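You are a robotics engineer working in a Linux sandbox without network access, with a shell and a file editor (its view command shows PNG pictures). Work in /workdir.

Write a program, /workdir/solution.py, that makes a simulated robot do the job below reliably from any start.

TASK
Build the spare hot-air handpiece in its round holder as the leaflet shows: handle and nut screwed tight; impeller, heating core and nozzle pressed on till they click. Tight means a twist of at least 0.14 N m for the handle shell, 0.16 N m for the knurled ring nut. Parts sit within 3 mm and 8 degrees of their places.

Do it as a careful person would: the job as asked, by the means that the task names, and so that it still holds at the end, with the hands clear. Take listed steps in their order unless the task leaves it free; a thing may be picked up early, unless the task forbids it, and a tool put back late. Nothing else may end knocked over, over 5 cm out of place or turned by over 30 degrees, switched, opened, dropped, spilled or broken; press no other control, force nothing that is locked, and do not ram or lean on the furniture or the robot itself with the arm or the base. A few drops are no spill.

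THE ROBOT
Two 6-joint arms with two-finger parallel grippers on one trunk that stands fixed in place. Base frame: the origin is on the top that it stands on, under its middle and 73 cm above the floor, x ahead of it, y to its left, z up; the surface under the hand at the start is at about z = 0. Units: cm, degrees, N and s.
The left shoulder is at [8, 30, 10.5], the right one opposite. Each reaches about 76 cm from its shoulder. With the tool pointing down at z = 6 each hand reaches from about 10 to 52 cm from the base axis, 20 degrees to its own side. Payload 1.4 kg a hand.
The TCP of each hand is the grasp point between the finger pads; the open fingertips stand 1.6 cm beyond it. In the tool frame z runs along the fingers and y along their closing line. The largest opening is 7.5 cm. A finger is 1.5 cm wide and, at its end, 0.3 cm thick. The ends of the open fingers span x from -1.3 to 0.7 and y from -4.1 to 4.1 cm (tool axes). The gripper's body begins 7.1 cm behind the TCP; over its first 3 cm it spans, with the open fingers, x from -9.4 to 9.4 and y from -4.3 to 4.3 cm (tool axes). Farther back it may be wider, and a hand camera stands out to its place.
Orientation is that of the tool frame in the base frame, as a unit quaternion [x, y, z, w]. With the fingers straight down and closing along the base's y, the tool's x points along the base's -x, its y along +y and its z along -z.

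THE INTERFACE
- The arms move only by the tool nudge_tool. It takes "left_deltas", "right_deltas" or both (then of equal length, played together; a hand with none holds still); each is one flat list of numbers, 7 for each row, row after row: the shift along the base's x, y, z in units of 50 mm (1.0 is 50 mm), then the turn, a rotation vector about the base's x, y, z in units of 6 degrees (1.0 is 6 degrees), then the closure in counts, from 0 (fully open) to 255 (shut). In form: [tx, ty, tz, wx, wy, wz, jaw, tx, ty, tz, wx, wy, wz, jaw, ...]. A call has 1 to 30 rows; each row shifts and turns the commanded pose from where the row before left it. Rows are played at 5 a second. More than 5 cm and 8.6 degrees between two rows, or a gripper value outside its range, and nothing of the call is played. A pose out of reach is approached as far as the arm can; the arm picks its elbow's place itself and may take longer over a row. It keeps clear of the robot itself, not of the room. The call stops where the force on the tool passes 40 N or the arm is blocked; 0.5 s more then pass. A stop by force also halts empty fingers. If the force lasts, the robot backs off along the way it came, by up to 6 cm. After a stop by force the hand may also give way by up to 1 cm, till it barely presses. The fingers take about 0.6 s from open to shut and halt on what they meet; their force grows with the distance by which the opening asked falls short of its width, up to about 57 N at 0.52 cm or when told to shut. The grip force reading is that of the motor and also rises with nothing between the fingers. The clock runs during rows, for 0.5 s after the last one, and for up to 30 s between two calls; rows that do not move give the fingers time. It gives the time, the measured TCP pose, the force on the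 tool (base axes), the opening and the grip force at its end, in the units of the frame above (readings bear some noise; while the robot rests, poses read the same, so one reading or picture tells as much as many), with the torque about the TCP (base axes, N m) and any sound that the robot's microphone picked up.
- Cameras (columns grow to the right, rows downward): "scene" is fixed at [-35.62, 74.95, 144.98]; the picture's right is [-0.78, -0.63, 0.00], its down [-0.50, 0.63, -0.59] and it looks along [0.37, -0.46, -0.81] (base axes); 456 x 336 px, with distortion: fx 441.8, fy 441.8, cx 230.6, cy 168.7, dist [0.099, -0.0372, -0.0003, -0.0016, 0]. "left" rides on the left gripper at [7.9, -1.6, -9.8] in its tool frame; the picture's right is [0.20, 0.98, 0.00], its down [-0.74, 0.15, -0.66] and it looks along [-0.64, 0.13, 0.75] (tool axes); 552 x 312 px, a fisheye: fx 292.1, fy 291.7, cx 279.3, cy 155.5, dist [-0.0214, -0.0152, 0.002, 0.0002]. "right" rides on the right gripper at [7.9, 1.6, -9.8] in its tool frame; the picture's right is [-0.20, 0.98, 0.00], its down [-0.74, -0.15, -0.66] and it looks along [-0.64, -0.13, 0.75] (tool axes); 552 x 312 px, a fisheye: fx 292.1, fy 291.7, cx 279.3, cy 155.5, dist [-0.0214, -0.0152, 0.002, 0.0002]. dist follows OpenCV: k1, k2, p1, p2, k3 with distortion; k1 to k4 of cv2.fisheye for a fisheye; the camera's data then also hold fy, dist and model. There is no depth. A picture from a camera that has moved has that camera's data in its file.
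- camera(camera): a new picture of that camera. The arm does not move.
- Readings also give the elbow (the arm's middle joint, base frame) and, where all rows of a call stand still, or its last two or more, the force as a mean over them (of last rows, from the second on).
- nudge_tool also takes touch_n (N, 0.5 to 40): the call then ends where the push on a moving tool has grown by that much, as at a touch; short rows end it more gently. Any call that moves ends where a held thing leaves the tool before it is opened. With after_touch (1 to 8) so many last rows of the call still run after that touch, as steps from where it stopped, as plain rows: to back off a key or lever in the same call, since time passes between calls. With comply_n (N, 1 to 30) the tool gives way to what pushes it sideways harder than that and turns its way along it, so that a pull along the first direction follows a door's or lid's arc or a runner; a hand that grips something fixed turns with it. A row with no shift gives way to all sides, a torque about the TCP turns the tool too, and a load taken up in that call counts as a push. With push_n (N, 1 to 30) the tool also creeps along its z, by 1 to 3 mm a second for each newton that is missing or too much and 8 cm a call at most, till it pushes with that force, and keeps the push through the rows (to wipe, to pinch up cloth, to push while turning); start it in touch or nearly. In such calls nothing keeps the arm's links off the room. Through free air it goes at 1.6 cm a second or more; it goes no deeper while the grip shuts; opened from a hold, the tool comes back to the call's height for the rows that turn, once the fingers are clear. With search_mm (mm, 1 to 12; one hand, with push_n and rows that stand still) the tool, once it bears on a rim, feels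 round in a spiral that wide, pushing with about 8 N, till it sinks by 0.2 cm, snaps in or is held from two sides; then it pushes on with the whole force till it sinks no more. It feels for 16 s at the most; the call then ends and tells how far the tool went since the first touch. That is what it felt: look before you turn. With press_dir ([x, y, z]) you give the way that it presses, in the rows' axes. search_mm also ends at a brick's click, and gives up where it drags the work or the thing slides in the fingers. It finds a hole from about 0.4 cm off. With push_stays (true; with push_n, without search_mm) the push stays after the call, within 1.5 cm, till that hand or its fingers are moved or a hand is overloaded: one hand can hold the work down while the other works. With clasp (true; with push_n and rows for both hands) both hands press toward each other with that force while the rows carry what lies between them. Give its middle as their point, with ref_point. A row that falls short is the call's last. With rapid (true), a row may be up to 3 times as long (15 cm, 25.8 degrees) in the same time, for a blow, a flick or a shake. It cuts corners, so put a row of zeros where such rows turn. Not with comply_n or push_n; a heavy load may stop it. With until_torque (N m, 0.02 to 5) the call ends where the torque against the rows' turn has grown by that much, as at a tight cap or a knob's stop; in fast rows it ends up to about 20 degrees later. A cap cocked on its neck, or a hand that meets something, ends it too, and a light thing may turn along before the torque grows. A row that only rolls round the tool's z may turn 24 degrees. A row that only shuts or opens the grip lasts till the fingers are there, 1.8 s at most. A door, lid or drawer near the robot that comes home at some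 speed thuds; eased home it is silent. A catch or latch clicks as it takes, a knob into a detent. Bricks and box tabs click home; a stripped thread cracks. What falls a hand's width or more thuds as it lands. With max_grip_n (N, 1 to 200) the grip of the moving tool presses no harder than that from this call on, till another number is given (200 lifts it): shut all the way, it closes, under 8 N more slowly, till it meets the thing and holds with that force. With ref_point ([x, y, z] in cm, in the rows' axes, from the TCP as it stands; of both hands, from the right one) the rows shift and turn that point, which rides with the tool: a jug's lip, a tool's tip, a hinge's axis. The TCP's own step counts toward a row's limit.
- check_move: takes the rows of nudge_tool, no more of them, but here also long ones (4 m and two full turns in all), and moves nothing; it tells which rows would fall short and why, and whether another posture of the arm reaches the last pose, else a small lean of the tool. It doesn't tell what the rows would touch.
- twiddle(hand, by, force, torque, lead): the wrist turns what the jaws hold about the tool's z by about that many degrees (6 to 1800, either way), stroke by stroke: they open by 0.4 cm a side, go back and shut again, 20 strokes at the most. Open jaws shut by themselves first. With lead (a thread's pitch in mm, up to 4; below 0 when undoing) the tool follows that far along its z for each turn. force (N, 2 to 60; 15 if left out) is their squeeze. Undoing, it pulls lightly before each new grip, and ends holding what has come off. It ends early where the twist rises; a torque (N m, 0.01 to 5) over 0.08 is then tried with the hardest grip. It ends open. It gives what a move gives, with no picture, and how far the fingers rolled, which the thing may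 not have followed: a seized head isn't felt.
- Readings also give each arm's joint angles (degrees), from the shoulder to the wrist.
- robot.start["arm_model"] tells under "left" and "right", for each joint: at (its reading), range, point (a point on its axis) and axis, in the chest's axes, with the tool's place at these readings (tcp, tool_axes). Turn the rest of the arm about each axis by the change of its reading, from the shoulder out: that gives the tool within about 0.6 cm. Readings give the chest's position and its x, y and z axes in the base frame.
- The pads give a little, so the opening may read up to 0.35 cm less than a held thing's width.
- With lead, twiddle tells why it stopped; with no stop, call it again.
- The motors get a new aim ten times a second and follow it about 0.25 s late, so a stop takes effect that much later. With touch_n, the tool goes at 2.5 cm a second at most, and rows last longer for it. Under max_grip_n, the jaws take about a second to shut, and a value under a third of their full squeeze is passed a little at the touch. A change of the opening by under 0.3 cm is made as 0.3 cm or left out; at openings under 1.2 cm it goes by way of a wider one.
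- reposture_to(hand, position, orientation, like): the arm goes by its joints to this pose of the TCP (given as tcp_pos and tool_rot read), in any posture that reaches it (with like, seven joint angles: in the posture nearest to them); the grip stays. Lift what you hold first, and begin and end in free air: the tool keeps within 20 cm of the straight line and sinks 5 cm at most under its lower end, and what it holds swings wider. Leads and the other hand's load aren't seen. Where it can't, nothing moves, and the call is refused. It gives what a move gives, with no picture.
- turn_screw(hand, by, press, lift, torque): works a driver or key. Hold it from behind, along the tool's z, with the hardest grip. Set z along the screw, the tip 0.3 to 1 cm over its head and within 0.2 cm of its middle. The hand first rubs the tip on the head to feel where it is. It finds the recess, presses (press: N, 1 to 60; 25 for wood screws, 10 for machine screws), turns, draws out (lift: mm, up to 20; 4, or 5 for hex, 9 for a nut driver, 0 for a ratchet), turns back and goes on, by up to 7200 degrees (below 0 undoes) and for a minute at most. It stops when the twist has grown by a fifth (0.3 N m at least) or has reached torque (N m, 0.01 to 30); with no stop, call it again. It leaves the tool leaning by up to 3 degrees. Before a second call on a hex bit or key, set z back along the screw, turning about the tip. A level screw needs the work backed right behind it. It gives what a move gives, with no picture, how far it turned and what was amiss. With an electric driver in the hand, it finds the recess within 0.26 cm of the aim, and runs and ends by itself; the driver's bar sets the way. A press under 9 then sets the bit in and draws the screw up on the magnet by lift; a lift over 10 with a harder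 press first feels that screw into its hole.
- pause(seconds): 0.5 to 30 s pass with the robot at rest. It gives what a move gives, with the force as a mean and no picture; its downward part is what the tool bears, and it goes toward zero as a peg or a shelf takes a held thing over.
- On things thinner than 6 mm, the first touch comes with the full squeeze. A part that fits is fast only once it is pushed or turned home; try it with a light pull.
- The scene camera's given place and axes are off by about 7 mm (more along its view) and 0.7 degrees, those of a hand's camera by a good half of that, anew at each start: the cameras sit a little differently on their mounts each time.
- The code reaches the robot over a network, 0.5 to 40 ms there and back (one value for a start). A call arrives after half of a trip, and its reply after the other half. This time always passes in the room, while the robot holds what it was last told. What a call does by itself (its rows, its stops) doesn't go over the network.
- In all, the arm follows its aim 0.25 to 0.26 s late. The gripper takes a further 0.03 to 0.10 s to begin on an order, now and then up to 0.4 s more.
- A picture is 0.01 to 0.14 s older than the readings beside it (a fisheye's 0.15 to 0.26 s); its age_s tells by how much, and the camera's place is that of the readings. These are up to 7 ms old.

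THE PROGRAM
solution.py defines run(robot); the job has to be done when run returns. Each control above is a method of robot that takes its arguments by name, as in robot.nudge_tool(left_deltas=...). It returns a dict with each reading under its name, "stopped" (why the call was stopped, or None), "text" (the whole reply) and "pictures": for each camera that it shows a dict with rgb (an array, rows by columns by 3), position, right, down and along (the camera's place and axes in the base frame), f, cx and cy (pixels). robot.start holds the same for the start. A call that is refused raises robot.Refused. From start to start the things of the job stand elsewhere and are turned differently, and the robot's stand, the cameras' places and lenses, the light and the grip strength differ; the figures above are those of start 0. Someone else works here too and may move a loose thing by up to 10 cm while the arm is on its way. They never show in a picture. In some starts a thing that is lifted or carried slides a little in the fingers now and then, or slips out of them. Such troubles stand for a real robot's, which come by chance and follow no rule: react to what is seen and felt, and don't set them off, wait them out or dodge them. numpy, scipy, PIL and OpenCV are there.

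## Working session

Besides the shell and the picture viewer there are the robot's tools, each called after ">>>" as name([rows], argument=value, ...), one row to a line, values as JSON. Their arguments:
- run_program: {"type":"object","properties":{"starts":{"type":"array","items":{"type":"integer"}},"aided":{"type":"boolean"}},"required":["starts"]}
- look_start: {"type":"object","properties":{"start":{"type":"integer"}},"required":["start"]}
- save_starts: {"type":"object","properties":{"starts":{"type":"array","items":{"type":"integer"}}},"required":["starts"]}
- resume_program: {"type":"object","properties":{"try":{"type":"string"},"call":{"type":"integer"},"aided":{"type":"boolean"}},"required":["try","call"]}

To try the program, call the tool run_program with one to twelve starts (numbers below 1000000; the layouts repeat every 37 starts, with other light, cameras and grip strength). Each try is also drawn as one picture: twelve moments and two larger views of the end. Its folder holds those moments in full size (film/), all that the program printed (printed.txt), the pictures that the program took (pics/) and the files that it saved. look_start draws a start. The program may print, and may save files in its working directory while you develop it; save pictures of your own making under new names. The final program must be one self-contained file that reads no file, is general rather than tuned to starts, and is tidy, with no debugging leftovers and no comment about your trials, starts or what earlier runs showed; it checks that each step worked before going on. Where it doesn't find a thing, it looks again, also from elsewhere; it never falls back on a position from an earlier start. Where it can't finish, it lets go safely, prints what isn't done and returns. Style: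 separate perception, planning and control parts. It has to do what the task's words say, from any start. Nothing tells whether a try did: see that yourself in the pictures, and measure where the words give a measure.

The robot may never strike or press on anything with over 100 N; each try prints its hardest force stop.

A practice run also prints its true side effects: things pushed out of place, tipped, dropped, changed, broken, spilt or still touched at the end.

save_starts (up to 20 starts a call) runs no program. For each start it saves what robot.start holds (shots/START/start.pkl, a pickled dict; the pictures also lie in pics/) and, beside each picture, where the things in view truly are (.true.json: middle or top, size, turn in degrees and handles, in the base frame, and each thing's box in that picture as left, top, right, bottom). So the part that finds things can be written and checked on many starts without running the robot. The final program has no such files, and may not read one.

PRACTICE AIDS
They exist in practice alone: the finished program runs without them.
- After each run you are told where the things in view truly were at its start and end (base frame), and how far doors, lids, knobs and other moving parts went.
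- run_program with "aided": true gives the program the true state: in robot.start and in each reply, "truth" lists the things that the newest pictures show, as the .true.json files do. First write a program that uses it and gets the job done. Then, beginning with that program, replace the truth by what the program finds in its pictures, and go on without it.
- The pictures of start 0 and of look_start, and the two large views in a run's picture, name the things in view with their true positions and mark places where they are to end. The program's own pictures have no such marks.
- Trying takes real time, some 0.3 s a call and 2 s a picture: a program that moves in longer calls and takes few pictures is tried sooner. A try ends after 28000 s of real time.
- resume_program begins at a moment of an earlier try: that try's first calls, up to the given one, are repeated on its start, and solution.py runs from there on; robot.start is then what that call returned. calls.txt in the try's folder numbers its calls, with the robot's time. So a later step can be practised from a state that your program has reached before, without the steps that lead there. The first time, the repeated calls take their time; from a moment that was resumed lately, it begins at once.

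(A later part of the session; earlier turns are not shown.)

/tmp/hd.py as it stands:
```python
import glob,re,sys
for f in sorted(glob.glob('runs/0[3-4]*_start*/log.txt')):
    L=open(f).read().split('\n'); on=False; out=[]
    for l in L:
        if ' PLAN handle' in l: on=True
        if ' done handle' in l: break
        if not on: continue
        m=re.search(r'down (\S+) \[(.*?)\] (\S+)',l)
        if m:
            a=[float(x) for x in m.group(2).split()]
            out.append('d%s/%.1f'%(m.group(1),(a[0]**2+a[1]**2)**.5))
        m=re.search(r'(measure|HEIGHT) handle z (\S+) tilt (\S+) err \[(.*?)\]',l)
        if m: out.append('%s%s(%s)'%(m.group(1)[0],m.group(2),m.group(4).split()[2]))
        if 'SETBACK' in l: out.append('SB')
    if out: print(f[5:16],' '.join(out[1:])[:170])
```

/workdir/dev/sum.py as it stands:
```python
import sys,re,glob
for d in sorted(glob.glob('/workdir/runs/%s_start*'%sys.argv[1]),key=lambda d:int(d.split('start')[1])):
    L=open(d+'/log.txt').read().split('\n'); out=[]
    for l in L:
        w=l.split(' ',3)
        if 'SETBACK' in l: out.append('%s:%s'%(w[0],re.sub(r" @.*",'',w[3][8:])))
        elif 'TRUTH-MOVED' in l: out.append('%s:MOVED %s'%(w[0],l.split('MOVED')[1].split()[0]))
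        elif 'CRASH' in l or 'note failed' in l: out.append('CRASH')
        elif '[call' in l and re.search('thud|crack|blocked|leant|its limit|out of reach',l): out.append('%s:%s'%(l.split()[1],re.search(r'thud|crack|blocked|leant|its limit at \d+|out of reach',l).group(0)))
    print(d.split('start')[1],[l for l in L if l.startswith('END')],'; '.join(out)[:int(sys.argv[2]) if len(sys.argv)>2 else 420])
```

>>> run_program(starts=[59,96,94,101,100,97,98,99,95,102,82,83], aided=true)

```text
start 59: the program ran to its end; ended at 1454 s after 1039 calls; force stops 0; side effects: none; picture: runs/045_start59/film.png
truly, at the start (base frame, cm): blower drum middle [31.3, 16.0, 2.0], turned -178.0 degrees; blower motor middle [27.0, -3.3, 2.6], turned -167.0 degrees; yellow damper ring middle [23.4, 13.6, 1.4], turned -153.0 degrees; blue grip sleeve middle [29.9, 26.2, 2.5], turned 14.0 degrees; red trim ring middle [39.7, 33.2, 0.6], turned -101.0 degrees; mica sleeve middle [33.3, -23.7, 2.5], turned -138.0 degrees; steel barrel middle [19.9, -20.6, 3.7], turned -102.0 degrees; orange insulating ring middle [20.1, 4.3, 0.4], turned -39.0 degrees; perforated heat guard middle [24.7, -12.3, 1.6], turned -2.0 degrees; white impeller middle [30.0, 35.3, 0.7], turned 41.0 degrees; handle shell middle [15.6, 26.6, 2.3], turned 92.0 degrees; ceramic heating core middle [36.2, -15.1, 0.9], turned 175.0 degrees; knurled ring nut middle [35.4, -9.5, 1.4], turned -88.0 degrees; brass nozzle middle [42.6, -3.3, 1.1], turned 94.0 degrees; scrap tray middle [26.5, -36.5, 0.9], turned -90.0 degrees; leaflet middle [49.4, -47.0, 13.3], turned -90.0 degrees
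truly, at the end (base frame, cm): blower drum middle [32.0, 4.0, 2.8], turned -92.0 degrees; blue grip sleeve middle [33.0, 4.0, 10.9], turned -15.0 degrees; red trim ring middle [33.0, 4.0, 14.0], turned -145.0 degrees; steel barrel middle [33.1, 3.9, 19.7], turned -73.0 degrees; perforated heat guard middle [33.0, 3.9, 19.3], turned 30.0 degrees; handle shell middle [33.0, 3.9, 10.4], turned -63.0 degrees; knurled ring nut middle [33.0, 3.9, 16.3], turned -99.0 degrees; brass nozzle middle [33.1, 3.9, 24.1], turned 94.0 degrees; scrap tray middle [26.5, -36.5, 0.9], turned -90.0 degrees; new blue charging board middle [23.0, -47.5, 1.8], turned -90.0 degrees; white rest block middle [23.0, -47.5, 0.7], turned -90.0 degrees; leaflet middle [49.4, -47.0, 13.3], turned -90.0 degrees; orange back cover middle [19.5, -57.5, 3.4], turned -90.0 degrees
Trying again, as the nozzle has shifted.

start 96: the program ran to its end; ended at 1431 s after 990 calls; force stops 0; side effects: none; picture: runs/045_start96/film.png
truly, at the start (base frame, cm): blower drum middle [31.3, 16.0, 2.0], turned -178.0 degrees; blower motor middle [27.0, -3.3, 2.6], turned -167.0 degrees; yellow damper ring middle [23.4, 13.6, 1.4], turned -153.0 degrees; blue grip sleeve middle [29.9, 26.2, 2.5], turned 14.0 degrees; red trim ring middle [39.7, 33.2, 0.6], turned -101.0 degrees; mica sleeve middle [33.3, -23.7, 2.5], turned -138.0 degrees; steel barrel middle [19.9, -20.6, 3.7], turned -102.0 degrees; orange insulating ring middle [20.1, 4.3, 0.4], turned -39.0 degrees; perforated heat guard middle [24.7, -12.3, 1.6], turned -2.0 degrees; white impeller middle [30.0, 35.3, 0.7], turned 41.0 degrees; handle shell middle [15.6, 26.6, 2.3], turned 92.0 degrees; ceramic heating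 core middle [36.2, -15.1, 0.9], turned 175.0 degrees; knurled ring nut middle [35.4, -9.5, 1.4], turned -88.0 degrees; brass nozzle middle [42.6, -3.3, 1.1], turned 94.0 degrees; scrap tray middle [26.5, -36.5, 0.9], turned -90.0 degrees; leaflet middle [49.4, -47.0, 13.3], turned -90.0 degrees
truly, at the end (base frame, cm): blower drum middle [32.0, 4.0, 2.8], turned -92.0 degrees; blue grip sleeve middle [33.0, 3.9, 10.9], turned -15.0 degrees; red trim ring middle [33.0, 3.9, 14.0], turned -145.0 degrees; steel barrel middle [33.0, 3.9, 19.7], turned -73.0 degrees; perforated heat guard middle [33.0, 3.9, 19.3], turned 28.0 degrees; handle shell middle [33.0, 3.9, 10.4], turned -70.0 degrees; knurled ring nut middle [33.0, 3.9, 16.3], turned -98.0 degrees; brass nozzle middle [33.0, 3.9, 24.1], turned 82.0 degrees; scrap tray middle [26.5, -36.5, 0.9], turned -90.0 degrees; new blue charging board middle [23.0, -47.5, 1.8], turned -90.0 degrees; white rest block middle [23.0, -47.5, 0.7], turned -90.0 degrees; leaflet middle [49.4, -47.0, 13.3], turned -90.0 degrees; orange back cover middle [19.5, -57.5, 3.4], turned -90.0 degrees
Trying again, as the nozzle has shifted.

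start 94: the program ran to its end; ended at 1406 s after 973 calls; force stops 0; side effects: none; picture: runs/045_start94/film.png
truly, at the start (base frame, cm): blower drum middle [41.8, 4.4, 2.0], turned 126.0 degrees; blower motor middle [33.0, -2.0, 2.6], turned 8.0 degrees; yellow damper ring middle [31.9, 29.6, 1.4], turned 53.0 degrees; blue grip sleeve middle [39.6, 20.7, 2.5], turned -142.0 degrees; red trim ring middle [49.0, 39.9, 0.6], turned 94.0 degrees; mica sleeve middle [11.8, 17.7, 2.5], turned 143.0 degrees; steel barrel middle [24.0, -12.5, 3.7], turned 4.0 degrees; orange insulating ring middle [20.2, 21.3, 0.4], turned 91.0 degrees; perforated heat guard middle [17.7, -3.6, 1.6], turned 55.0 degrees; white impeller middle [24.7, 9.1, 0.7], turned 173.0 degrees; handle shell middle [18.1, 45.7, 2.3], turned -32.0 degrees; ceramic heating core middle [28.6, 0.2, 0.9], turned 86.0 degrees; knurled ring nut middle [31.7, -10.2, 1.4], turned 99.0 degrees; brass nozzle middle [9.7, 11.3, 1.1], turned 17.0 degrees; leaflet middle [49.5, -37.0, 13.3], turned -90.0 degrees; scrap tray middle [26.5, -26.5, 0.9], turned -90.0 degrees
truly, at the end (base frame, cm): blower drum middle [32.0, 14.0, 2.8], turned -92.0 degrees; blue grip sleeve middle [33.0, 13.9, 10.9], turned -142.0 degrees; red trim ring middle [33.0, 14.0, 14.0], turned 49.0 degrees; steel barrel middle [33.0, 13.9, 19.7], turned 64.0 degrees; perforated heat guard middle [33.0, 13.9, 19.3], turned 100.0 degrees; handle shell middle [33.0, 13.9, 10.4], turned -32.0 degrees; knurled ring nut middle [33.0, 13.9, 16.3], turned 133.0 degrees; brass nozzle middle [33.0, 13.9, 24.1], turned 131.0 degrees; new blue charging board middle [23.0, -37.5, 1.8], turned -90.0 degrees; white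 rest block middle [23.0, -37.5, 0.7], turned -90.0 degrees; orange back cover middle [19.5, -47.5, 3.4], turned -90.0 degrees; scrap tray middle [26.5, -26.5, 0.9], turned -90.0 degrees; leaflet middle [49.5, -37.0, 13.3], turned -90.0 degrees; green round cell middle [24.2, -69.6, 3.7], turned -90.0 degrees; green round cell middle [19.8, -69.6, 3.7], turned -90.0 degrees; yellow cell spacer middle [6.5, -68.0, 1.1], turned -90.0 degrees

start 101: the program ran to its end; ended at 1405 s after 1014 calls; force stops 0; side effects: none; picture: runs/045_start101/film.png
truly, at the start (base frame, cm): blower drum middle [15.9, -16.4, 2.0], turned 14.0 degrees; blower motor middle [37.5, 22.7, 2.6], turned -47.0 degrees; yellow damper ring middle [24.2, 33.1, 1.4], turned -38.0 degrees; blue grip sleeve middle [45.4, 28.9, 2.5], turned 85.0 degrees; red trim ring middle [28.9, 13.7, 0.6], turned 131.0 degrees; mica sleeve middle [22.4, -11.6, 2.5], turned 177.0 degrees; steel barrel middle [4.0, -13.8, 3.7], turned 159.0 degrees; orange insulating ring middle [10.1, -8.5, 0.4], turned 98.0 degrees; perforated heat guard middle [29.1, -12.1, 1.6], turned -57.0 degrees; white impeller middle [36.3, 14.0, 0.7], turned -110.0 degrees; handle shell middle [13.4, 2.5, 2.3], turned 72.0 degrees; ceramic heating core middle [36.7, -16.3, 0.9], turned -4.0 degrees; knurled ring nut middle [35.9, -22.3, 1.4], turned -55.0 degrees; brass nozzle middle [20.8, -30.0, 1.1], turned -78.0 degrees; leaflet middle [54.4, 1.4, 13.3], turned -88.0 degrees; scrap tray middle [21.5, -41.5, 0.9], turned -90.0 degrees
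truly, at the end (base frame, cm): blower drum middle [27.0, -1.0, 2.8], turned -92.0 degrees; blue grip sleeve middle [28.0, -1.0, 10.9], turned 26.0 degrees; red trim ring middle [28.0, -1.0, 14.0], turned 116.0 degrees; steel barrel middle [28.1, -1.0, 19.7], turned -141.0 degrees; perforated heat guard middle [28.1, -1.0, 19.3], turned -26.0 degrees; handle shell middle [28.0, -1.0, 10.4], turned -122.0 degrees; knurled ring nut middle [28.0, -1.0, 16.3], turned -12.0 degrees; brass nozzle middle [28.1, -1.0, 24.1], turned -179.0 degrees; scrap tray middle [21.5, -41.5, 0.9], turned -90.0 degrees; new blue charging board middle [18.0, -52.5, 1.8], turned -90.0 degrees; white rest block middle [18.0, -52.5, 0.7], turned -90.0 degrees; leaflet middle [44.4, -52.0, 13.3], turned -90.0 degrees; orange back cover middle [14.5, -62.5, 3.4], turned -90.0 degrees
Trying again, as the nozzle has shifted.

start 100: the program ran to its end; ended at 1505 s after 1047 calls; force stops 0; side effects: none; picture: runs/045_start100/film.png
truly, at the start (base frame, cm): blower drum middle [25.3, 22.6, 2.0], turned 163.0 degrees; blower motor middle [32.2, 13.2, 2.6], turned -51.0 degrees; yellow damper ring middle [26.3, 31.9, 1.4], turned 37.0 degrees; blue grip sleeve middle [31.5, 42.8, 2.5], turned 10.0 degrees; red trim ring middle [41.2, 32.8, 0.6], turned -38.0 degrees; mica sleeve middle [20.2, -9.8, 2.5], turned -53.0 degrees; steel barrel middle [12.6, -5.0, 3.7], turned 155.0 degrees; orange insulating ring middle [23.9, 6.8, 0.4], turned -16.0 degrees; perforated heat guard middle [35.3, 22.1, 1.6], turned 3.0 degrees; white impeller middle [33.9, -10.6, 0.7], turned -102.0 degrees; handle shell middle [53.0, 34.5, 2.3], turned -44.0 degrees; ceramic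 heating core middle [24.1, -16.1, 0.9], turned -165.0 degrees; knurled ring nut middle [24.7, -24.1, 1.4], turned 61.0 degrees; brass nozzle middle [38.3, -18.3, 1.1], turned -6.0 degrees; scrap tray middle [26.5, -36.5, 0.9], turned -90.0 degrees; leaflet middle [49.4, -47.0, 13.3], turned -90.0 degrees
truly, at the end (base frame, cm): blower drum middle [32.0, 4.0, 2.8], turned -92.0 degrees; blue grip sleeve middle [33.1, 3.9, 10.9], turned -65.0 degrees; red trim ring middle [33.1, 3.9, 14.0], turned -81.0 degrees; steel barrel middle [33.1, 3.9, 19.7], turned -175.0 degrees; perforated heat guard middle [33.1, 3.9, 19.3], turned -28.0 degrees; handle shell middle [33.0, 3.9, 10.4], turned 42.0 degrees; knurled ring nut middle [33.0, 3.9, 16.3], turned 97.0 degrees; brass nozzle middle [33.1, 3.9, 24.1], turned 94.0 degrees; scrap tray middle [26.5, -36.5, 0.9], turned -90.0 degrees; new blue charging board middle [23.0, -47.5, 1.8], turned -90.0 degrees; white rest block middle [23.0, -47.5, 0.7], turned -90.0 degrees; orange back cover middle [19.5, -57.5, 3.4], turned -90.0 degrees; leaflet middle [49.4, -47.0, 13.3], turned -90.0 degrees
Trying again, as the drum slipped out of the left hand.
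Trying again, as a part is not where it was.

start 97: the program ran to its end; ended at 1374 s after 958 calls; force stops 0; side effects: none; picture: runs/045_start97/film.png
truly, at the start (base frame, cm): blower drum middle [38.5, -13.7, 2.0], turned -113.0 degrees; blower motor middle [40.0, 7.3, 2.6], turned -101.0 degrees; yellow damper ring middle [12.4, 6.6, 1.4], turned -85.0 degrees; blue grip sleeve middle [27.1, 9.9, 2.5], turned 90.0 degrees; red trim ring middle [13.7, 19.5, 0.6], turned -154.0 degrees; mica sleeve middle [16.1, -18.3, 2.5], turned 115.0 degrees; steel barrel middle [23.7, -30.4, 3.7], turned 26.0 degrees; orange insulating ring middle [15.5, -12.3, 0.4], turned -53.0 degrees; perforated heat guard middle [19.5, -36.4, 1.6], turned -96.0 degrees; white impeller middle [19.0, -0.9, 0.7], turned 61.0 degrees; handle shell middle [41.6, 19.1, 2.3], turned 58.0 degrees; ceramic heating core middle [28.0, -36.6, 0.9], turned 166.0 degrees; knurled ring nut middle [42.6, -24.8, 1.4], turned 35.0 degrees; brass nozzle middle [25.7, -13.0, 1.1], turned -38.0 degrees; scrap tray middle [26.5, -46.5, 0.9], turned -90.0 degrees; leaflet middle [49.4, -57.0, 13.3], turned -90.0 degrees
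truly, at the end (base frame, cm): blower drum middle [32.0, -6.0, 2.8], turned -92.0 degrees; blue grip sleeve middle [33.0, -6.0, 10.9], turned 74.0 degrees; red trim ring middle [33.1, -6.0, 14.0], turned 101.0 degrees; steel barrel middle [33.0, -6.1, 19.7], turned 56.0 degrees; perforated heat guard middle [33.1, -6.1, 19.3], turned 54.0 degrees; handle shell middle [33.0, -6.1, 10.4], turned -29.0 degrees; knurled ring nut middle [33.0, -6.1, 16.3], turned 87.0 degrees; brass nozzle middle [33.1, -6.1, 24.1], turned 135.0 degrees; scrap tray middle [26.5, -46.5, 0.9], turned -90.0 degrees; new blue charging board middle [23.0, -57.5, 1.8], turned -90.0 degrees; white rest block middle [23.0, -57.5, 0.7], turned -90.0 degrees; leaflet middle [49.4, -57.0, 13.3], turned -90.0 degrees; orange back cover middle [19.5, -67.5, 3.4], turned -90.0 degrees

start 98: the program ran to its end; ended at 1383 s after 956 calls; force stops 0; side effects: none; picture: runs/045_start98/film.png
truly, at the start (base frame, cm): blower drum middle [25.6, 41.8, 2.0], turned -106.0 degrees; blower motor middle [26.4, -2.2, 2.6], turned 46.0 degrees; yellow damper ring middle [37.0, 29.5, 1.4], turned -72.0 degrees; blue grip sleeve middle [24.7, 12.7, 2.5], turned -71.0 degrees; red trim ring middle [43.4, -6.8, 0.6], turned 111.0 degrees; mica sleeve middle [42.1, 0.3, 2.5], turned 42.0 degrees; steel barrel middle [15.6, -19.8, 3.7], turned -121.0 degrees; orange insulating ring middle [32.6, -8.3, 0.4], turned -28.0 degrees; perforated heat guard middle [44.3, 14.1, 1.6], turned 140.0 degrees; white impeller middle [26.9, 31.4, 0.7], turned -114.0 degrees; handle shell middle [28.7, 21.5, 2.3], turned 169.0 degrees; ceramic heating core middle [13.9, -0.1, 0.9], turned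 11.0 degrees; knurled ring nut middle [10.6, -8.4, 1.4], turned -72.0 degrees; brass nozzle middle [38.7, 5.1, 1.4], turned -180.0 degrees; scrap tray middle [26.5, -36.5, 0.9], turned -90.0 degrees; leaflet middle [49.4, -47.0, 13.3], turned -90.0 degrees
truly, at the end (base frame, cm): blower drum middle [32.0, 4.0, 2.8], turned -93.0 degrees; blue grip sleeve middle [33.0, 3.9, 10.9], turned -84.0 degrees; red trim ring middle [33.0, 3.9, 14.0], turned 126.0 degrees; steel barrel middle [33.0, 3.9, 19.7], turned -95.0 degrees; perforated heat guard middle [33.1, 3.8, 19.3], turned 110.0 degrees; handle shell middle [33.0, 3.9, 10.4], turned 57.0 degrees; knurled ring nut middle [33.0, 3.9, 16.3], turned -7.0 degrees; brass nozzle middle [33.1, 3.8, 24.1], turned 64.0 degrees; scrap tray middle [26.5, -36.5, 0.9], turned -90.0 degrees; new blue charging board middle [23.0, -47.5, 1.8], turned -90.0 degrees; white rest block middle [23.0, -47.5, 0.7], turned -90.0 degrees; orange back cover middle [19.5, -57.5, 3.4], turned -90.0 degrees; leaflet middle [49.4, -47.0, 13.3], turned -90.0 degrees; leaflet middle [60.5, 13.0, 13.3], turned -91.0 degrees
Trying again, as a part is not where it was.

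start 99: the program ran to its end; ended at 1414 s after 1009 calls; force stops 0; side effects: none; picture: runs/045_start99/film.png
truly, at the start (base frame, cm): blower drum middle [41.0, -3.8, 2.0], turned -136.0 degrees; blower motor middle [26.3, 33.0, 2.6], turned 125.0 degrees; yellow damper ring middle [33.7, 9.5, 1.4], turned 136.0 degrees; blue grip sleeve middle [38.9, 29.8, 2.5], turned -128.0 degrees; red trim ring middle [27.8, 18.5, 0.6], turned -76.0 degrees; mica sleeve middle [30.2, -25.7, 2.5], turned 33.0 degrees; steel barrel middle [40.9, -26.4, 3.7], turned -166.0 degrees; orange insulating ring middle [25.3, -16.9, 0.4], turned -111.0 degrees; perforated heat guard middle [19.0, -13.2, 1.6], turned -47.0 degrees; white impeller middle [38.8, 23.0, 0.7], turned -76.0 degrees; handle shell middle [10.9, 12.8, 2.3], turned -141.0 degrees; ceramic heating core middle [14.5, -6.0, 0.9], turned 166.0 degrees; knurled ring nut middle [38.3, -20.2, 1.4], turned -8.0 degrees; brass nozzle middle [34.1, -33.1, 1.1], turned 96.0 degrees; scrap tray middle [26.5, -46.5, 0.9], turned -90.0 degrees; leaflet middle [49.4, -57.0, 13.3], turned -90.0 degrees
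truly, at the end (base frame, cm): blower drum middle [32.0, -6.0, 2.8], turned -93.0 degrees; blue grip sleeve middle [33.0, -6.0, 10.9], turned 171.0 degrees; red trim ring middle [33.0, -6.0, 14.0], turned -93.0 degrees; steel barrel middle [33.0, -6.1, 19.7], turned -124.0 degrees; perforated heat guard middle [33.0, -6.1, 19.3], turned -19.0 degrees; handle shell middle [33.0, -6.1, 10.4], turned -63.0 degrees; knurled ring nut middle [33.0, -6.1, 16.3], turned 25.0 degrees; brass nozzle middle [33.0, -6.1, 24.1], turned 154.0 degrees; scrap tray middle [26.5, -46.5, 0.9], turned -90.0 degrees; new blue charging board middle [23.0, -57.5, 1.8], turned -90.0 degrees; white rest block middle [23.0, -57.5, 0.7], turned -90.0 degrees; leaflet middle [49.4, -57.0, 13.3], turned -90.0 degrees; orange back cover middle [19.5, -67.5, 3.4], turned -90.0 degrees
Trying again, as a part is not where it was.
Trying again, as the nozzle has shifted.

start 95: the program ran to its end; ended at 1412 s after 972 calls; force stops 0; side effects: none; picture: runs/045_start95/film.png
truly, at the start (base frame, cm): blower drum middle [18.9, 5.7, 2.0], turned -119.0 degrees; blower motor middle [35.3, 2.0, 2.6], turned -31.0 degrees; yellow damper ring middle [33.5, 10.3, 1.4], turned -7.0 degrees; blue grip sleeve middle [43.3, 9.7, 2.5], turned 77.0 degrees; red trim ring middle [40.8, 1.8, 0.6], turned 94.0 degrees; mica sleeve middle [24.0, -2.1, 2.5], turned -180.0 degrees; steel barrel middle [27.0, -23.5, 3.7], turned 38.0 degrees; orange insulating ring middle [22.3, -31.3, 0.4], turned 27.0 degrees; perforated heat guard middle [50.3, -29.9, 1.6], turned 175.0 degrees; white impeller middle [13.7, 18.1, 0.7], turned 8.0 degrees; handle shell middle [27.0, 33.9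, 2.3], turned 134.0 degrees; ceramic heating core middle [34.2, -13.5, 0.9], turned -8.0 degrees; knurled ring nut middle [37.8, -21.1, 1.4], turned -180.0 degrees; brass nozzle middle [22.3, -10.9, 1.1], turned -134.0 degrees; scrap tray middle [26.5, -46.5, 0.9], turned -90.0 degrees; leaflet middle [49.4, -57.0, 13.3], turned -90.0 degrees
truly, at the end (base frame, cm): blower drum middle [32.0, -6.0, 2.8], turned -92.0 degrees; blue grip sleeve middle [33.0, -6.1, 10.9], turned 45.0 degrees; red trim ring middle [33.0, -6.0, 14.0], turned 64.0 degrees; steel barrel middle [33.0, -6.0, 19.7], turned 56.0 degrees; perforated heat guard middle [33.1, -6.0, 19.3], turned -140.0 degrees; handle shell middle [33.0, -6.0, 10.4], turned -46.0 degrees; knurled ring nut middle [33.0, -6.0, 16.3], turned -144.0 degrees; brass nozzle middle [33.0, -6.0, 24.1], turned 158.0 degrees; scrap tray middle [26.5, -46.5, 0.9], turned -90.0 degrees; new blue charging board middle [23.0, -57.5, 1.8], turned -90.0 degrees; white rest block middle [23.0, -57.5, 0.7], turned -90.0 degrees; leaflet middle [49.4, -57.0, 13.3], turned -90.0 degrees; orange back cover middle [19.5, -67.5, 3.4], turned -90.0 degrees

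start 102: the program ran to its end; ended at 1335 s after 894 calls; force stops 0; side effects: none; picture: runs/045_start102/film.png
truly, at the start (base frame, cm): blower drum middle [41.8, 13.2, 2.0], turned 26.0 degrees; blower motor middle [27.1, 37.2, 2.6], turned 164.0 degrees; yellow damper ring middle [23.1, 5.0, 1.4], turned -86.0 degrees; red trim ring middle [25.1, 25.4, 0.6], turned 165.0 degrees; mica sleeve middle [31.7, -18.5, 2.5], turned -166.0 degrees; steel barrel middle [40.8, 1.5, 3.7], turned 141.0 degrees; orange insulating ring middle [35.3, 32.4, 0.4], turned -14.0 degrees; perforated heat guard middle [35.4, -4.8, 1.6], turned 131.0 degrees; white impeller middle [16.3, 1.5, 0.7], turned 89.0 degrees; handle shell middle [44.7, 39.0, 2.3], turned 99.0 degrees; ceramic heating core middle [45.3, 26.9, 0.9], turned -123.0 degrees; knurled ring nut middle [9.8, -8.9, 1.4], turned -162.0 degrees; brass nozzle middle [33.8, 5.0, 1.1], turned -98.0 degrees; leaflet middle [49.4, -37.0, 13.3], turned -90.0 degrees; scrap tray middle [26.5, -26.5, 0.9], turned -90.0 degrees; new blue charging board middle [23.0, -37.5, 1.8], turned -90.0 degrees
truly, at the end (base frame, cm): blower drum middle [32.0, 14.0, 2.8], turned -93.0 degrees; blue grip sleeve middle [33.0, 13.9, 10.9], turned 89.0 degrees; red trim ring middle [33.0, 13.9, 14.0], turned 119.0 degrees; steel barrel middle [33.0, 13.9, 19.7], turned 123.0 degrees; perforated heat guard middle [32.9, 13.9, 19.3], turned 147.0 degrees; handle shell middle [33.0, 13.9, 10.4], turned -18.0 degrees; knurled ring nut middle [33.0, 13.9, 16.3], turned -82.0 degrees; brass nozzle middle [33.0, 13.9, 24.1], turned 167.0 degrees; new blue charging board middle [23.0, -37.5, 1.8], turned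 -90.0 degrees; white rest block middle [23.0, -37.5, 0.7], turned -90.0 degrees; orange back cover middle [19.5, -47.5, 3.4], turned -90.0 degrees; scrap tray middle [26.5, -26.5, 0.9], turned -90.0 degrees; leaflet middle [49.4, -37.0, 13.3], turned -90.0 degrees; green round cell middle [24.2, -69.6, 3.7], turned -90.0 degrees; green round cell middle [19.8, -69.6, 3.7], turned -90.0 degrees; yellow cell spacer middle [6.5, -68.0, 1.1], turned -90.0 degrees
Trying again, as the fingers did not close on the impeller.

start 82: the program ran to its end; ended at 1400 s after 934 calls; force stops 0; side effects: none; picture: runs/045_start82/film.png
truly, at the start (base frame, cm): blower drum middle [26.5, 40.0, 2.0], turned 129.0 degrees; blower motor middle [4.7, 42.7, 2.6], turned 17.0 degrees; yellow damper ring middle [15.0, 53.6, 1.4], turned -83.0 degrees; blue grip sleeve middle [32.7, 50.4, 2.5], turned 167.0 degrees; red trim ring middle [21.1, 27.3, 0.6], turned -137.0 degrees; mica sleeve middle [16.7, 8.4, 2.5], turned 84.0 degrees; steel barrel middle [23.9, 13.7, 3.7], turned -1.0 degrees; orange insulating ring middle [29.4, 15.1, 0.4], turned -12.0 degrees; perforated heat guard middle [42.0, 2.1, 1.6], turned -59.0 degrees; white impeller middle [43.1, 58.9, 0.7], turned 69.0 degrees; handle shell middle [42.1, 25.6, 2.6], turned -142.0 degrees; ceramic heating core middle [27.9, 8.5, 0.9], turned 17.0 degrees; knurled ring nut middle [6.5, 13.6, 1.4], turned 18.0 degrees; brass nozzle middle [27.5, 3.0, 1.1], turned -9.0 degrees; leaflet middle [49.4, -27.0, 13.3], turned -90.0 degrees; new blue charging board middle [23.0, -27.5, 1.8], turned -90.0 degrees
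truly, at the end (base frame, cm): blower drum middle [32.0, 24.0, 2.8], turned -92.0 degrees; blue grip sleeve middle [33.0, 24.0, 10.9], turned 122.0 degrees; red trim ring middle [33.0, 23.9, 14.0], turned 179.0 degrees; steel barrel middle [33.0, 23.9, 19.7], turned 14.0 degrees; perforated heat guard middle [33.0, 23.9, 19.3], turned -29.0 degrees; handle shell middle [33.0, 23.9, 10.4], turned -77.0 degrees; knurled ring nut middle [33.0, 23.9, 16.3], turned 67.0 degrees; brass nozzle middle [33.0, 23.9, 24.1], turned -115.0 degrees; orange back cover middle [19.5, -37.5, 3.4], turned -90.0 degrees; new blue charging board middle [23.0, -27.5, 1.8], turned -90.0 degrees; white rest block middle [23.0, -27.5, 0.7], turned -90.0 degrees; leaflet middle [49.4, -27.0, 13.3], turned -90.0 degrees; scrap tray middle [26.5, -16.5, 0.9], turned -90.0 degrees; green round cell middle [24.2, -59.6, 3.7], turned -90.0 degrees; green round cell middle [19.8, -59.6, 3.7], turned -90.0 degrees; wooden cell block middle [22.0, -64.0, 0.8], turned -90.0 degrees

start 83: the program ran to its end; ended at 1416 s after 965 calls; force stops 0; side effects: none; picture: runs/045_start83/film.png
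truly, at the start (base frame, cm): blower drum middle [11.6, -13.9, 2.0], turned 134.0 degrees; blower motor middle [46.0, 12.8, 2.6], turned -8.0 degrees; yellow damper ring middle [31.3, 38.4, 1.4], turned 100.0 degrees; blue grip sleeve middle [26.5, 26.2, 2.5], turned -150.0 degrees; red trim ring middle [42.9, 20.7, 0.6], turned -6.0 degrees; mica sleeve middle [10.9, 11.3, 2.5], turned -43.0 degrees; steel barrel middle [33.9, -15.0, 3.7], turned 131.0 degrees; orange insulating ring middle [31.3, 17.8, 0.4], turned 0.0 degrees; perforated heat guard middle [28.0, -26.7, 1.6], turned -171.0 degrees; white impeller middle [16.5, 9.2, 0.7], turned 52.0 degrees; handle shell middle [25.4, 0.5, 2.3], turned -82.0 degrees; ceramic heating core middle [36.7, -6.5, 0.9], turned 154.0 degrees; knurled ring nut middle [42.2, 0.9, 1.4], turned -94.0 degrees; brass nozzle middle [40.1, 10.0, 1.1], turned -18.0 degrees; scrap tray middle [26.5, -36.5, 0.9], turned -90.0 degrees; leaflet middle [49.4, -47.0, 13.3], turned -90.0 degrees
truly, at the end (base frame, cm): blower drum middle [32.0, 4.0, 2.8], turned -92.0 degrees; blue grip sleeve middle [33.0, 3.9, 10.9], turned -179.0 degrees; red trim ring middle [33.0, 4.0, 14.0], turned -37.0 degrees; steel barrel middle [33.0, 3.9, 19.7], turned 162.0 degrees; perforated heat guard middle [33.0, 3.9, 19.3], turned -138.0 degrees; handle shell middle [33.0, 3.9, 10.4], turned -31.0 degrees; knurled ring nut middle [33.0, 3.9, 16.3], turned -103.0 degrees; brass nozzle middle [33.0, 3.9, 24.1], turned -75.0 degrees; scrap tray middle [26.5, -36.5, 0.9], turned -90.0 degrees; new blue charging board middle [23.0, -47.5, 1.8], turned -90.0 degrees; white rest block middle [23.0, -47.5, 0.7], turned -90.0 degrees; orange back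 cover middle [19.5, -57.5, 3.4], turned -90.0 degrees; leaflet middle [49.4, -47.0, 13.3], turned -90.0 degrees; leaflet middle [60.1, 9.7, 13.3], turned -88.0 degrees
```

```bash
cd /workdir; python /tmp/hd.py | grep ^045; for f in runs/04[35]_start*/log.txt; do case $f in *043_start59*) continue;; esac; grep -H -B1 "SETBACK" $f | grep -v "^--" | sed 's/runs.//; s/.log.txt//; s/  */ /g; s/w=[0-9]* //' | cut -c1-170 | grep -v SETBACK; done; python dev/sum.py 045 2>/dev/null | head -30 | cut -c1-200
```

```text
045_start10 m5.94(-0.1) d4.29/2.5 H4.25(-1.) H3.76(-0.9)
045_start10 m5.86(-1.9) d4.18/0.6 H4.28(-0.7) H3.70(-1.5)
045_start10 m5.88(-1.7) d4.20/2.2 H4.19(-1.6) H3.68(-1.7)
045_start59 m5.57(-0.8) d4.50/3.8 m4.37(-1.8) H4.09(-2.6) H4.19(-1.6) H3.64(-2.1) H3.75(-1.)
045_start82 m5.78(-0.7) d4.22/1.0 H4.19(-1.6) H3.61(-2.4) H3.71(-1.4)
045_start83 m5.80(-1.5) d4.21/0.9 H4.22(-1.3) H3.67(-1.8)
045_start94 m5.92(-1.3) d4.22/3.4 H4.21(-1.4) H3.63(-2.2) H3.71(-1.4)
045_start95 m5.82(-1.3) d4.06/1.2 H4.21(-1.4) H3.71(-1.4)
045_start96 m5.50(-0.5) d5.03/3.7 m5.14(-1.1) d4.62/4.5 m4.37(-0.8) H3.99(-3.6) H4.22(-1.3) H3.66(-1.9)
045_start97 m5.79(-1.6) d4.21/1.5 H4.21(-1.4) H3.68(-1.7)
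045_start98 m5.81(-1.4) d4.22/2.5 H4.29(-0.6) H3.72(-1.3)
045_start99 m5.91(-0.4) d4.08/0.8 H4.17(-1.8) H3.69(-1.6)
043_start20-740 t=1030 MET [ 0. -0.1 -3.8 -0.3 0.2 -0.1] 0.49 0.50 [1.5 1. 0.6]
043_start27-880 t=1288 take nozzle z 1.99 tilt 116.1/115 err [ 2.7 -4.6 0.7] moved [-7.1 -4.4 -0. 0.3 -1.8 -3.7] worth 0.58
043_start27-905 t=1328 take nozzle z 0.00 tilt 0.0/0 err [ 2.1 2.7 -0.5] moved [10.3 -1.9 0. 0. 0. -0. ] worth 0.59
043_start57-414 t=659 take trim z -0.00 tilt 0.0/0 err [-13.4 -69.6 -0. ] moved [ 0.3 -0. 0. 0. 0. 0. ] worth -0.07
043_start60-78 t=177 take drum z 0.01 tilt 0.0/0 err [52.5 35.3 0.1] yaw 1 moved [-0. 0.2 -0. -0. -0. 1.3] worth -0.22
043_start60- [call 99 t=211] {} STOP | stopped in row 4 (right hand): the held thing left the tool; the commanded pose is now the measured one
043_start61-208 t=327 take impeller z 0.00 tilt 0.0/0 err [-15.9 -55.5 0. ] moved [-0.4 0. -0. -0. 0. 0. ] worth -0.16
043_start61- [call 669 t=940] {} STOP | stopped in row 7 (left hand): the held thing left the tool; the commanded pose is now the measured one
043_start62-184 t=296 MET [-0.3 -0.9 -3.8 -0.1 0.4 -0.2] 0.27 0.06 [-1.2 -1.9 0.1]
043_start62-244 t=374 take impeller z -0.02 tilt 0.0/0 err [-34.1 72. -0.2] moved [-0.3 0.1 -0. -0. 0. -0. ] worth -0.16
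045_start100- [call 88 t=191] {} STOP | stopped in row 7 (left hand): the held thing left the tool; the commanded pose is now the measured one
045_start100-99 t=218 take drum z 2.75 tilt 90.0/90 err [12.1 -8.2 -4.5] yaw 180 moved [ 1.1 1.1 0.1 -1.3 -0. 0.2] worth 0.48
045_start101-967 t=1347 take nozzle z -0.00 tilt 0.0/0 err [ 7.3 -3.4 -0.5] moved [-9.4 -2.7 -0. 0. -0. -0. ] worth 0.59
045_start102-194 t=324 TRUTH-MOVED impeller [16.3, 1.5, 0.7] -> [13.5, 10.4, 0.7] tilt 0 0 last seen call 193
045_start59-988 t=1394 take nozzle z -0.00 tilt 0.0/0 err [-10.3 -1.9 -0.5] moved [ 3.5 9. -0. -0. -0. -0. ] worth 0.58
045_start96-938 t=1371 take nozzle z -0.00 tilt 0.0/0 err [-9.2 -4.7 -0.5] moved [ 0.3 8.3 -0. 0. -0. -0. ] worth 0.54
045_start98-479 t=727 take core z 1.09 tilt 93.7/94 err [-65.3 40.3 -0.2] moved [ 1.6 0.6 0. -0.3 -0.1 -4.7] worth -0.00
045_start99-519 t=725 take core z 1.08 tilt 93.4/94 err [-15.3 -87. -0.1] moved [ 1.3 0.1 -0. -0.3 0.1 5.7] worth -0.04
045_start99-958 t=1353 take nozzle z -0.00 tilt 0.0/0 err [ 8.3 -5.3 -0.5] moved [-4.9 6. -0. 0. -0. -0. ] worth 0.49
59 ["END ['nozzle'] 14 t=1454 w=1477"] 300:out of reach; 984:MOVED nozzle; 988:the nozzle has shifted
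82 ["END ['nozzle'] 14 t=1400 w=1465"] 887:MOVED nozzle
83 ["END ['nozzle'] 14 t=1416 w=1434"] 885:MOVED nozzle; 909:MOVED nozzle
94 ["END ['nozzle'] 14 t=1406 w=1438"] 907:MOVED nozzle; 927:MOVED nozzle
95 ["END ['nozzle'] 14 t=1412 w=1474"] 922:MOVED nozzle
96 ["END ['nozzle'] 14 t=1431 w=1497"] 277:out of reach; 934:MOVED nozzle; 938:the nozzle has shifted
97 ["END ['nozzle'] 14 t=1374 w=1452"] 908:MOVED nozzle
98 ["END ['nozzle'] 14 t=1383 w=1478"] 477:MOVED core; 478:MOVED core; 479:a part is not where it was; 904:MOVED nozzle
99 ["END ['nozzle'] 14 t=1414 w=1454"] 517:MOVED core; 519:a part is not where it was; 522:out of reach; 523:out of reach; 524:out of reach; 954:MOVED nozzle; 958:the nozzle has shifted
100 ["END ['nozzle'] 14 t=1505 w=1507"] 88:the drum slipped out of the left hand; 99:a part is not where it was; 267:MOVED impeller; 996:MOVED nozzle
101 ["END ['nozzle'] 14 t=1405 w=1462"] 962:MOVED nozzle; 967:the nozzle has shifted
102 ["END ['nozzle'] 14 t=1335 w=1387"] 194:MOVED impeller; 198:the fingers did not close on the impeller; 851:MOVED nozzle
```

```bash
cd /workdir; cp -r src /tmp/src_045; python dev/fin.py; wc -l solution.py; awk 'length>125' solution.py | wc -l; grep -c "DEV\|truth\|self.note" solution.py; python -m py_compile solution.py && cp solution.py /tmp/final_v2.py && echo ok
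```

```text
unused arg holder_marks eye
2790 lines; longest 126 ; over 130: 0 ; over 120: 69
2789 solution.py
8
0
ok
```

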